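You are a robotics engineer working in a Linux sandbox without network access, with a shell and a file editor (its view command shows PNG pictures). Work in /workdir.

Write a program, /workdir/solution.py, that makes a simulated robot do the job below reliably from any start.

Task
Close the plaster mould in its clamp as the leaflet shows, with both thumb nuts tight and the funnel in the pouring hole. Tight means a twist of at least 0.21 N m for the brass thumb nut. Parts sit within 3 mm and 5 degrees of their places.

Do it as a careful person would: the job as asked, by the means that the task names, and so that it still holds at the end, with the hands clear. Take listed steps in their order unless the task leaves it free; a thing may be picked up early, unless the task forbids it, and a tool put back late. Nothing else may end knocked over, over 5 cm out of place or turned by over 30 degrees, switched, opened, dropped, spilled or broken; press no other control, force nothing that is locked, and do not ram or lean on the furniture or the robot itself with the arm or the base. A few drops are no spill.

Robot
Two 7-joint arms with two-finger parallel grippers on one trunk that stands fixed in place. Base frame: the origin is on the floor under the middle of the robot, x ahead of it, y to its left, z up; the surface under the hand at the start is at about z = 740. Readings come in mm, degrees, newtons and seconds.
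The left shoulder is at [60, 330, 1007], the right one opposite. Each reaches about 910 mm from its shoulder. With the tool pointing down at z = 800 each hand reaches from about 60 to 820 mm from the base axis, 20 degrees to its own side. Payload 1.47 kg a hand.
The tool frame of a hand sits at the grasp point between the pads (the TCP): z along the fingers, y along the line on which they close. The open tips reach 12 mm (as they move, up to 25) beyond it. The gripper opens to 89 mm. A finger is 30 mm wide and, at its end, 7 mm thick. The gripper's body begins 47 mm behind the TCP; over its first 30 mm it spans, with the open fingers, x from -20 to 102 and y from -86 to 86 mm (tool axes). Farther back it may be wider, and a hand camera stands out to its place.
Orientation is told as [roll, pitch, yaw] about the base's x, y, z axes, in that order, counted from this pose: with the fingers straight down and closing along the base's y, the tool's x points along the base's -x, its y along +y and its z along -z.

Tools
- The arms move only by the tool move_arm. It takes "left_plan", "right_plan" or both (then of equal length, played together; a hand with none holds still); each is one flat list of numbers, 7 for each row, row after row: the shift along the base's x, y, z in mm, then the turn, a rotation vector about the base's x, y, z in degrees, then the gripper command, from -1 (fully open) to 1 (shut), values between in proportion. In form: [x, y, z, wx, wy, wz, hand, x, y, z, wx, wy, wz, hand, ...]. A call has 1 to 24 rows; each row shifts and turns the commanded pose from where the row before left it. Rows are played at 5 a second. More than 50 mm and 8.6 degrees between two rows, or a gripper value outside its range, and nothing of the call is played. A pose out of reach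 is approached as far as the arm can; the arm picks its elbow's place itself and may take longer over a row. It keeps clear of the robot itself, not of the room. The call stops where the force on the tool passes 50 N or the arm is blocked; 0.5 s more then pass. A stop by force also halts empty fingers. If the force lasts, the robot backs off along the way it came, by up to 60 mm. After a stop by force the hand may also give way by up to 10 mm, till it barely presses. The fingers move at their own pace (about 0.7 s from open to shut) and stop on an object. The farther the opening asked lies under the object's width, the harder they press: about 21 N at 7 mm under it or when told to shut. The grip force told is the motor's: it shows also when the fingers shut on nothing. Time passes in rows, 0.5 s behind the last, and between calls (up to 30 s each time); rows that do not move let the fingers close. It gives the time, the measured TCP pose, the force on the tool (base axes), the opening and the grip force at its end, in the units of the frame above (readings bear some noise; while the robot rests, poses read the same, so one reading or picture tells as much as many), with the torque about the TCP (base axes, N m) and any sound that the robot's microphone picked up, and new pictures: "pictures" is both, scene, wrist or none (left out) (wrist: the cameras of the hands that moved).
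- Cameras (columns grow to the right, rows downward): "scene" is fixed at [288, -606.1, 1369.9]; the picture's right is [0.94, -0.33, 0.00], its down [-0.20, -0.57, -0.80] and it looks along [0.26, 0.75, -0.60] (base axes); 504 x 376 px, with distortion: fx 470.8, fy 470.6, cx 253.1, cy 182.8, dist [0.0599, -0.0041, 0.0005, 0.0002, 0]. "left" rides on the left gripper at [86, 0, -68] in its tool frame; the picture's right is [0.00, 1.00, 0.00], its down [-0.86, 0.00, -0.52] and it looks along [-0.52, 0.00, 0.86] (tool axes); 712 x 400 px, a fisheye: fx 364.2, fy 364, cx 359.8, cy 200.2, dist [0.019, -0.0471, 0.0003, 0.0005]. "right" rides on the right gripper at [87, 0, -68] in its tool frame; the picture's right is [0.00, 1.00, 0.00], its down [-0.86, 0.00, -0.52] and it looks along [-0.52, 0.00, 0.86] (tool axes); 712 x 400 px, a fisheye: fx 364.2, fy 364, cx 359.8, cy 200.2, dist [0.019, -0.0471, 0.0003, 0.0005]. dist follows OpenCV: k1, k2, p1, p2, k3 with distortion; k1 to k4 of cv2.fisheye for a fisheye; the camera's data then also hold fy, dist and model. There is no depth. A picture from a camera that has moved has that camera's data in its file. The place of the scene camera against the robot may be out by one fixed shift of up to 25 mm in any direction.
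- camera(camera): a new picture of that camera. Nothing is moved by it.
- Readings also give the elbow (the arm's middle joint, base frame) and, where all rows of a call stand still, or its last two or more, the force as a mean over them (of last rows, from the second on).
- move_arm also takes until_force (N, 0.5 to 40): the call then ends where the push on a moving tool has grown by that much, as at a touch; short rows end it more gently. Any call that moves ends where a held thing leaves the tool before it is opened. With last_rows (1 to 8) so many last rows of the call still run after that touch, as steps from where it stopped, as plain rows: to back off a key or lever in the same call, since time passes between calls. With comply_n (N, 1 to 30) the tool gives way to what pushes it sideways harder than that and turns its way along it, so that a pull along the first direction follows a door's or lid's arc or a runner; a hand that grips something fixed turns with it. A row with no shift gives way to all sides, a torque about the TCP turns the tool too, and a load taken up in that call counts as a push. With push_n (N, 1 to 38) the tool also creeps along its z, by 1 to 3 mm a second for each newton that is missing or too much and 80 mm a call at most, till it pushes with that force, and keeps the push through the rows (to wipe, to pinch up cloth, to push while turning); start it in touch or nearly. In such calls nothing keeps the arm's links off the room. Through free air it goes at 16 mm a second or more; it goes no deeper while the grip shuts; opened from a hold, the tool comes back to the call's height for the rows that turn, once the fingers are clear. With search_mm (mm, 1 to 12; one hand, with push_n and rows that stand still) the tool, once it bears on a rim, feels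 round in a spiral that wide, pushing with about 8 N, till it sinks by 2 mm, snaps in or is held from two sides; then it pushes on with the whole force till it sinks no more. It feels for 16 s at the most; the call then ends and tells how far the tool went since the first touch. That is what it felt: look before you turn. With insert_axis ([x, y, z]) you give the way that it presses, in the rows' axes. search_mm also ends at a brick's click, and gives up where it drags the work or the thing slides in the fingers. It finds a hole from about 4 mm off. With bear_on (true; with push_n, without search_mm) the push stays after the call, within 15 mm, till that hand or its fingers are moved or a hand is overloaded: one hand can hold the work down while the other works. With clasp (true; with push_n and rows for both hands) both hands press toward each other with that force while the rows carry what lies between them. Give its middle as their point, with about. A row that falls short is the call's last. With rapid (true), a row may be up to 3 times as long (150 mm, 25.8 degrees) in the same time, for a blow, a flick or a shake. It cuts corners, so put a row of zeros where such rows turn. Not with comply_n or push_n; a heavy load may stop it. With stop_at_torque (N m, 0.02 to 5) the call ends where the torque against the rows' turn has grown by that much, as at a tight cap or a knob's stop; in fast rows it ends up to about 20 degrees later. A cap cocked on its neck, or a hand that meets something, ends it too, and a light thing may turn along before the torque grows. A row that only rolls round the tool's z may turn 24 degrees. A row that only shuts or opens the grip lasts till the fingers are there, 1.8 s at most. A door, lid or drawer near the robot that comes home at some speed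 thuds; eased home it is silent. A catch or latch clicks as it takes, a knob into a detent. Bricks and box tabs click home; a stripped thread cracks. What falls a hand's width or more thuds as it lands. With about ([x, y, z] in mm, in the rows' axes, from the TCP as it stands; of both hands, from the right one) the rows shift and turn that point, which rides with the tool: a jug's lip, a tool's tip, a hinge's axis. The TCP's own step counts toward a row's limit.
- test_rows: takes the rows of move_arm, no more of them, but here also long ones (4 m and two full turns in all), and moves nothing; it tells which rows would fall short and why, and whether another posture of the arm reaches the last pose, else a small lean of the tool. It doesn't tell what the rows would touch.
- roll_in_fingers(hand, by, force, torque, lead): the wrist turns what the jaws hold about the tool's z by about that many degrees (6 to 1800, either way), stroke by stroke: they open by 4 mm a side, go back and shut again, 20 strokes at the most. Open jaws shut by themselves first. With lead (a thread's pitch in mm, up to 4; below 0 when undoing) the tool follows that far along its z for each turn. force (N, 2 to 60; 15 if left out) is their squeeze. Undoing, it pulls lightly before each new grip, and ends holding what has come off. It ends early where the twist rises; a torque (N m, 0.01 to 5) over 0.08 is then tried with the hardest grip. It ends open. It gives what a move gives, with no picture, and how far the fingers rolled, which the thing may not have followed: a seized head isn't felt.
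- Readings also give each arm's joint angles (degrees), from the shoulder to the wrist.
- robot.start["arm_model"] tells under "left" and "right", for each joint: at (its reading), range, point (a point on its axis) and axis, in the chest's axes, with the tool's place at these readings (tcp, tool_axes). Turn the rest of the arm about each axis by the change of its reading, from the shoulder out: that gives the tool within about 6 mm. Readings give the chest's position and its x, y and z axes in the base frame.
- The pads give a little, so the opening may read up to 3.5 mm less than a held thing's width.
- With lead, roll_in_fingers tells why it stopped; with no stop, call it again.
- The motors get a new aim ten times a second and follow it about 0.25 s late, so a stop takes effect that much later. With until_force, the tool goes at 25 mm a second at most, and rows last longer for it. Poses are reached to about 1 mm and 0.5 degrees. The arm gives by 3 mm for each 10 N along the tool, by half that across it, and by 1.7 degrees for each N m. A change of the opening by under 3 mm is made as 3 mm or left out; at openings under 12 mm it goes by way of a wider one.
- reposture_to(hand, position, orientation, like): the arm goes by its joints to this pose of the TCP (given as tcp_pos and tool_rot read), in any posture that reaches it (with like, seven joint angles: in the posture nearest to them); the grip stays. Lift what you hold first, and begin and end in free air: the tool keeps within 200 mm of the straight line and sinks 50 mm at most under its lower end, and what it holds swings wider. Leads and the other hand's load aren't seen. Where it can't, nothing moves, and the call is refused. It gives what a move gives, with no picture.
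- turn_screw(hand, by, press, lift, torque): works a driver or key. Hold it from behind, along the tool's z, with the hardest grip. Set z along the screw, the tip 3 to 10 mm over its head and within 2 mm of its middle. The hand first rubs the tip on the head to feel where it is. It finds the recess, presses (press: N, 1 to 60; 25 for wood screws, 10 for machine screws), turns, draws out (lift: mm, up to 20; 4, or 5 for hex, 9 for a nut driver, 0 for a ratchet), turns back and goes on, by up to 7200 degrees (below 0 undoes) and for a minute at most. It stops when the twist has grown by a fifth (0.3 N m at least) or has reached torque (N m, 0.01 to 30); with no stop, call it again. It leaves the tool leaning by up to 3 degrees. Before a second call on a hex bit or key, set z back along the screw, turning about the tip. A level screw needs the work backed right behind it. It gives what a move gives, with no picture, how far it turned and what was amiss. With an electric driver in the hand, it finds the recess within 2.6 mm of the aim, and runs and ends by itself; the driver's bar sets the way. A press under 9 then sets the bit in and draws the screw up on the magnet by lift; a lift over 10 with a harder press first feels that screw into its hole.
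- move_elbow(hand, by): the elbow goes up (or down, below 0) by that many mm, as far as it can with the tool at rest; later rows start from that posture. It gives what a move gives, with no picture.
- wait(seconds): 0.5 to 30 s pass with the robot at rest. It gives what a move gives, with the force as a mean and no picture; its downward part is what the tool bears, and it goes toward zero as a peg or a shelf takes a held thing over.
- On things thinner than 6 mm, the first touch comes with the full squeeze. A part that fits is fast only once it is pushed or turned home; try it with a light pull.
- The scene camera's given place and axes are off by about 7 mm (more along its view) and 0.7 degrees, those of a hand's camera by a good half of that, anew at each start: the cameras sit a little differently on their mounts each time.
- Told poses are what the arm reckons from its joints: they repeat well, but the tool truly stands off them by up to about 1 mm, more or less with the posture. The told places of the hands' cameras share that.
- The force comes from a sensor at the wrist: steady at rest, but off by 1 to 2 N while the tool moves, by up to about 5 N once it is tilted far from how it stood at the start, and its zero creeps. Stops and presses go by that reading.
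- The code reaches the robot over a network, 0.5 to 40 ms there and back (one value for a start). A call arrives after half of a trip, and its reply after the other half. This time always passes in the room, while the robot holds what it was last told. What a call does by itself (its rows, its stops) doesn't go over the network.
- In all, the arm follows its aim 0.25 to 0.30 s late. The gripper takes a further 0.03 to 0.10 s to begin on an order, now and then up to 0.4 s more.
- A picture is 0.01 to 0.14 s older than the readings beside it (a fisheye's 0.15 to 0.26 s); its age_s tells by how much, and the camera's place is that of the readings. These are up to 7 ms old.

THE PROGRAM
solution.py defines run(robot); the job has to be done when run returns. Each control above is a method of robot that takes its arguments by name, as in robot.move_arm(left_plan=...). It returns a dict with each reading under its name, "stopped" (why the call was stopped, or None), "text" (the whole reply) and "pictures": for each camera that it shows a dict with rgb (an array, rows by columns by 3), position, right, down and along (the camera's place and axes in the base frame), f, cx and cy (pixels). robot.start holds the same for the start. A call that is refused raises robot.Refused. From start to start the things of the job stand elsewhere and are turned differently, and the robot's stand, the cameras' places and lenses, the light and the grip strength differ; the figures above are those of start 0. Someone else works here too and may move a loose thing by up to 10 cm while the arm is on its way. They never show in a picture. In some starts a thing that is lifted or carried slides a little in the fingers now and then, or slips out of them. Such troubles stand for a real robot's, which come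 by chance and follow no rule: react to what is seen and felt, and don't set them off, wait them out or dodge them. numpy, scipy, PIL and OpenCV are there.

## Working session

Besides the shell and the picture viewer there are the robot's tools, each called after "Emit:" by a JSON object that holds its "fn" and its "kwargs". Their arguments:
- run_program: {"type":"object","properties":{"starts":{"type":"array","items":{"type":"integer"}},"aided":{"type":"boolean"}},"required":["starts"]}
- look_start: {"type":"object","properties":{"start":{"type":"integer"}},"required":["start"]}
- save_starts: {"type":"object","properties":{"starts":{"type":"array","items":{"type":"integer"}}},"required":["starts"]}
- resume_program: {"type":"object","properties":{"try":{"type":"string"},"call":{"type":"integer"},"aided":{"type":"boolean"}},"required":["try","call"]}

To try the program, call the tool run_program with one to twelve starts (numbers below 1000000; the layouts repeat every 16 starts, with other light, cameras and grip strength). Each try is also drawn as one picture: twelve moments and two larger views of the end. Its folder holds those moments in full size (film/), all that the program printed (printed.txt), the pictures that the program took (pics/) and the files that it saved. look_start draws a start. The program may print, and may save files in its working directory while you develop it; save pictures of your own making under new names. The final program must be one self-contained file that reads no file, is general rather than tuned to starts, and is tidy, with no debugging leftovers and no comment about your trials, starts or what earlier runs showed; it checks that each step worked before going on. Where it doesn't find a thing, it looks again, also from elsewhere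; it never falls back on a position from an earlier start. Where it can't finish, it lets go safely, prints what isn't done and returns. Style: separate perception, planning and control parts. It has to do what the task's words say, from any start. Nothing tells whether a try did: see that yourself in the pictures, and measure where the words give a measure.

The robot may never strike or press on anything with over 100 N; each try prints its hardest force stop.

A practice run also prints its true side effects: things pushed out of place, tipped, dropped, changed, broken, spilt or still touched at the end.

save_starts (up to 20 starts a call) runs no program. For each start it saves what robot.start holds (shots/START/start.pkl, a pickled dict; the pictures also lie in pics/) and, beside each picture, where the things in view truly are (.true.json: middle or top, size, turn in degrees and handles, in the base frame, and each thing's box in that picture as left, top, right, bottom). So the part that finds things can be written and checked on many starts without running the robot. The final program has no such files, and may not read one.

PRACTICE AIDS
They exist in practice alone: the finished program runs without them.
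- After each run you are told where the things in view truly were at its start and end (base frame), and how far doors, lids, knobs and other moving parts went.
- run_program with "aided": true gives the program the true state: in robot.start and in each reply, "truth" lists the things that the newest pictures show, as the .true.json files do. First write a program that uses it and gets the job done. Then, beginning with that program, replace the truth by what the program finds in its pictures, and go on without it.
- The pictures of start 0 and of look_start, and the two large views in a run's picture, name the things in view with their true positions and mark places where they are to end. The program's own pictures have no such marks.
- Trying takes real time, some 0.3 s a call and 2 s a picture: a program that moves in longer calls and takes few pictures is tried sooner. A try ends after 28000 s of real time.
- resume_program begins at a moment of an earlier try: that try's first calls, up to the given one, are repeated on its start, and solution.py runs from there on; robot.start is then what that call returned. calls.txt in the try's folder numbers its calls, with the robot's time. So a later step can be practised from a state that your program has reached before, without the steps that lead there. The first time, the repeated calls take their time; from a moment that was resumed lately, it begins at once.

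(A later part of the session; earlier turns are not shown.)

View /tmp/a.png

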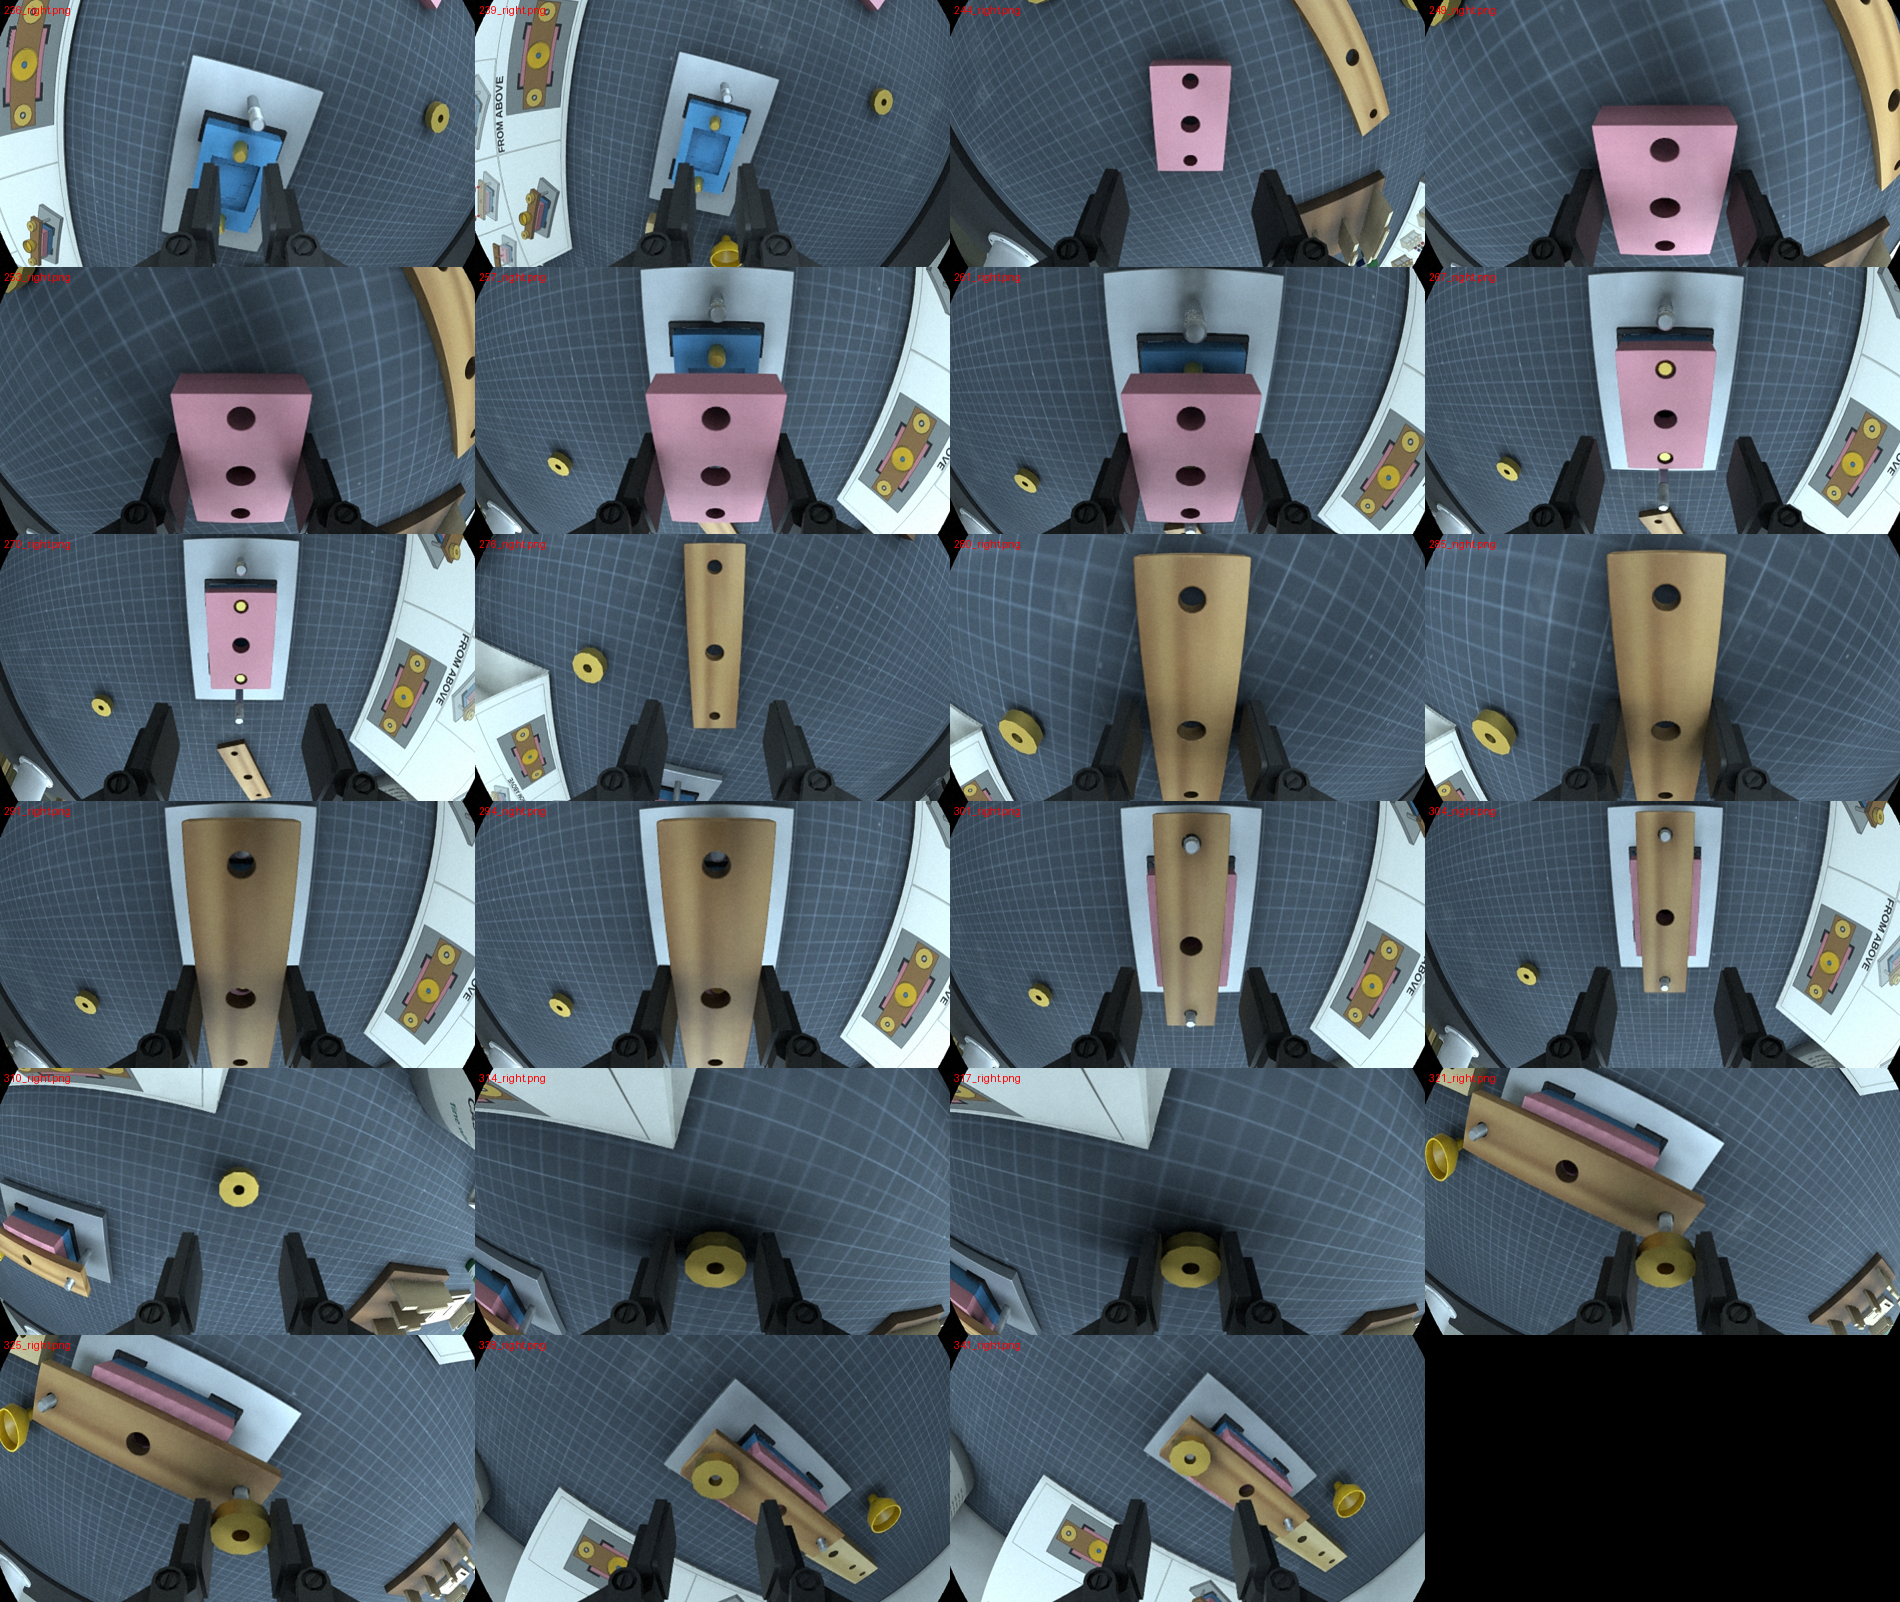

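View /tmp/b.png

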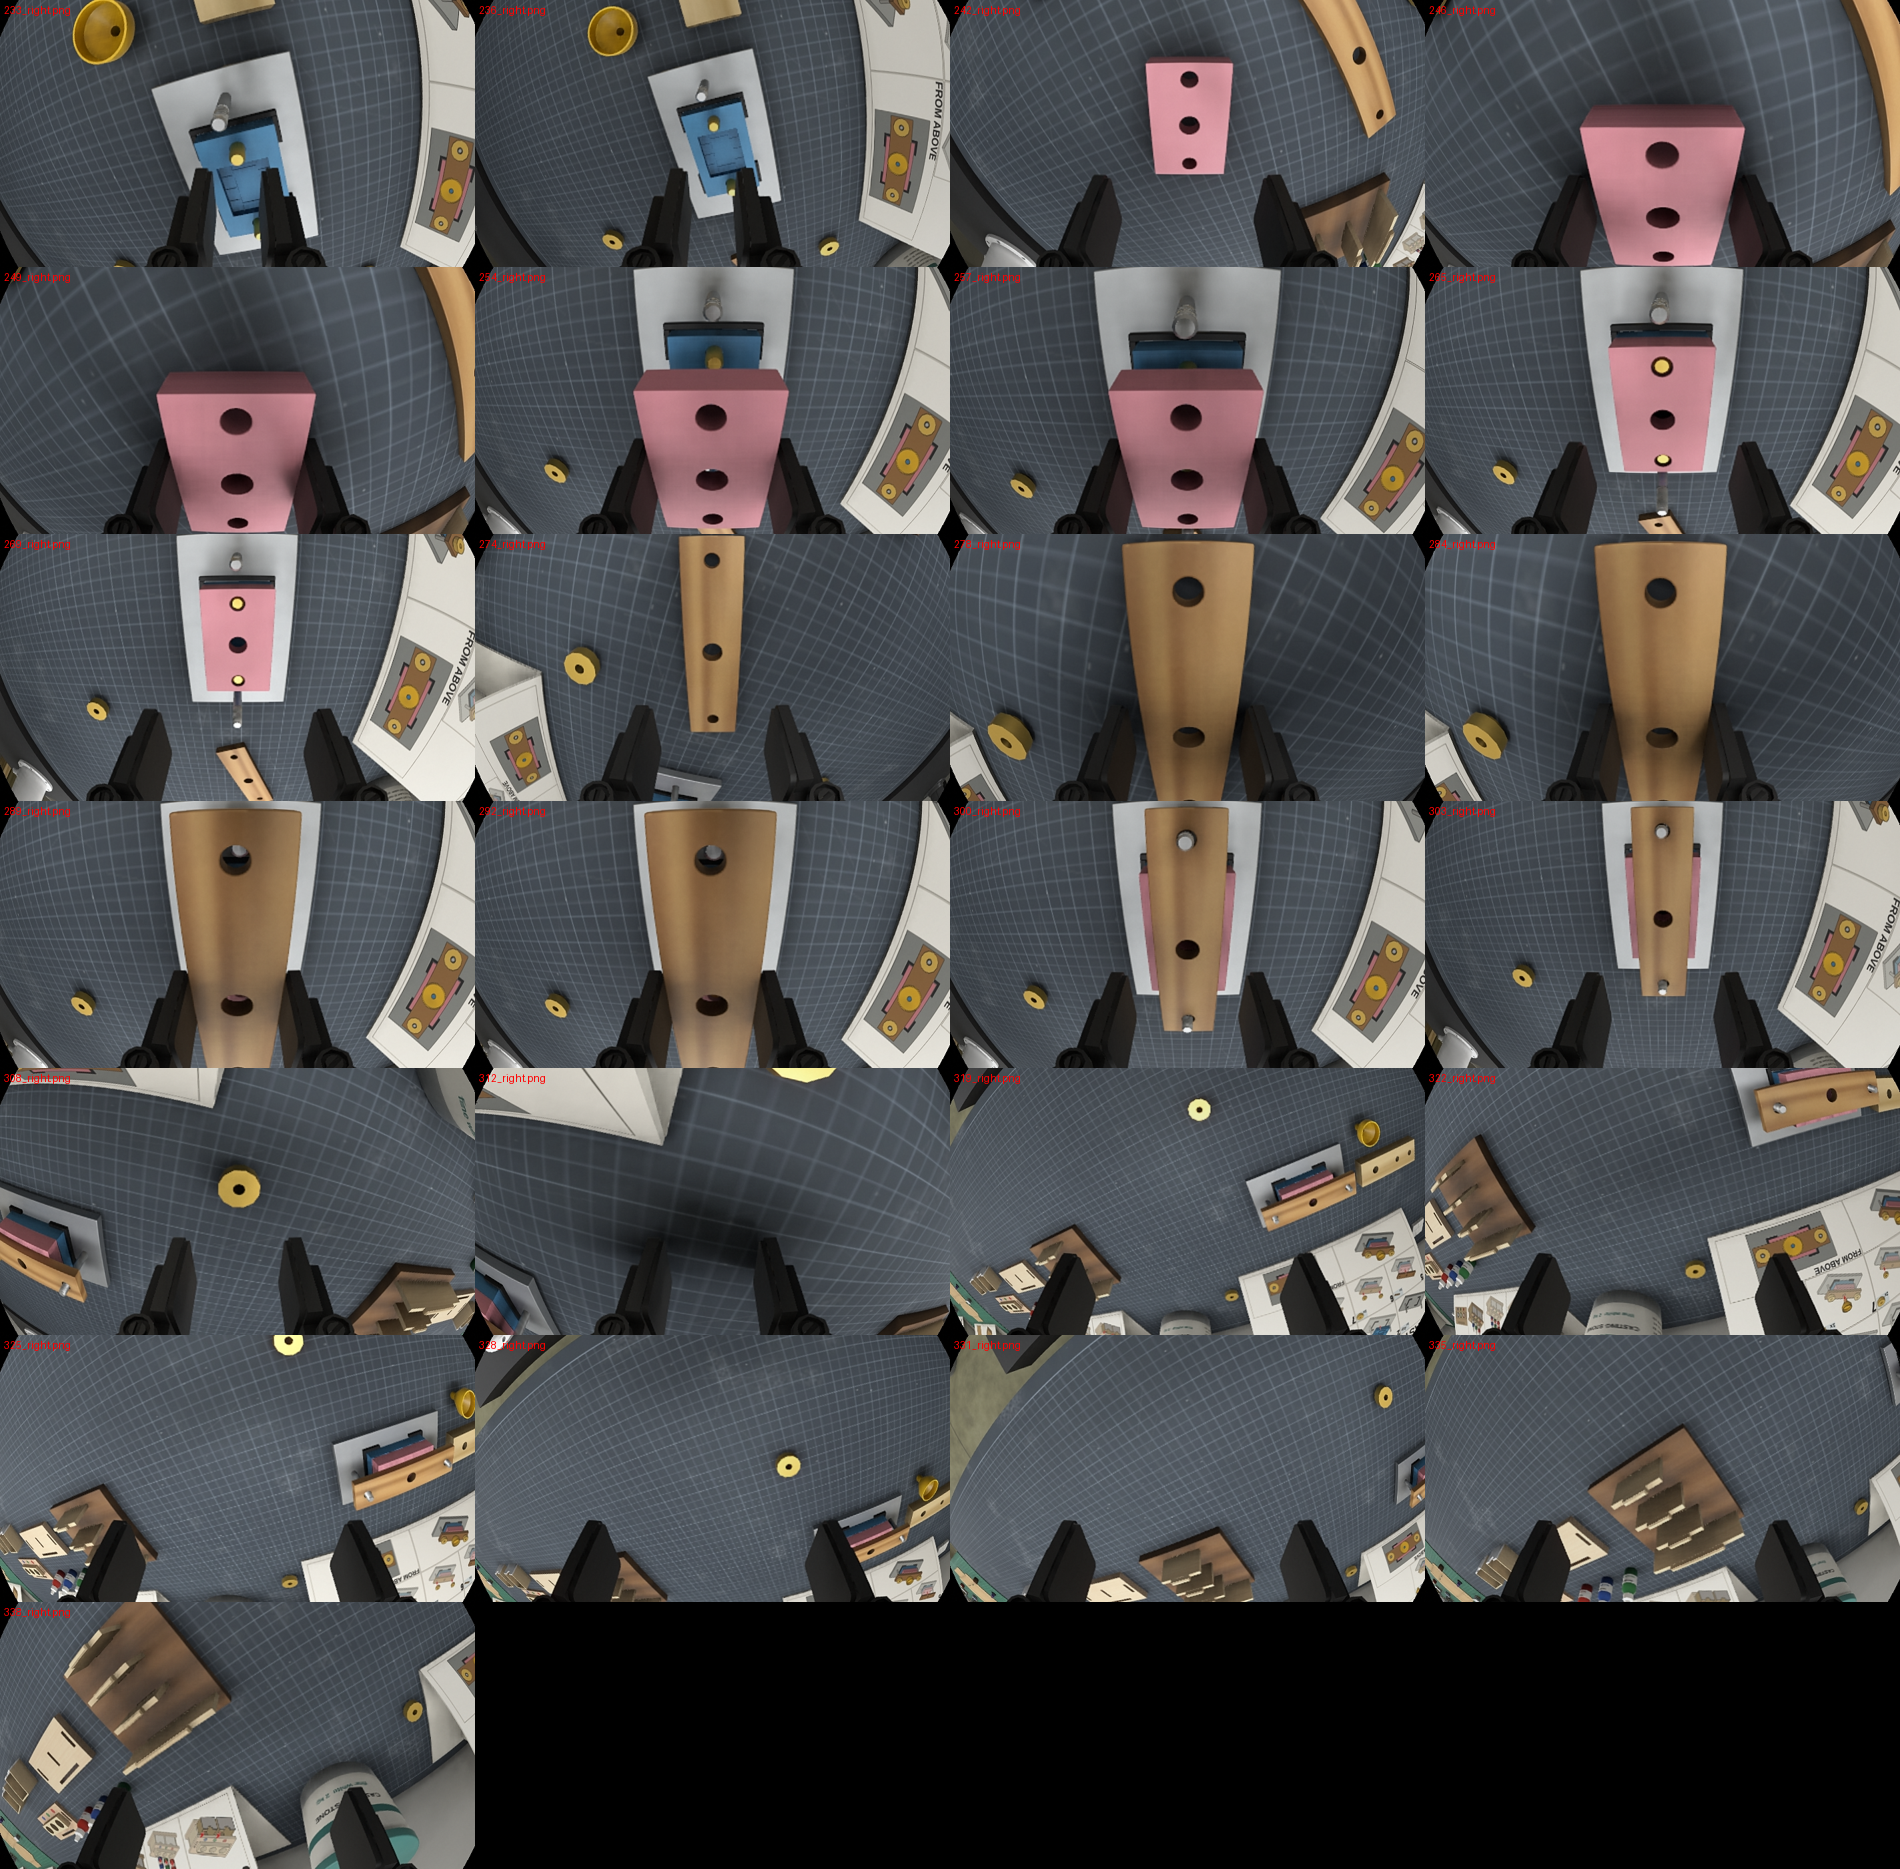

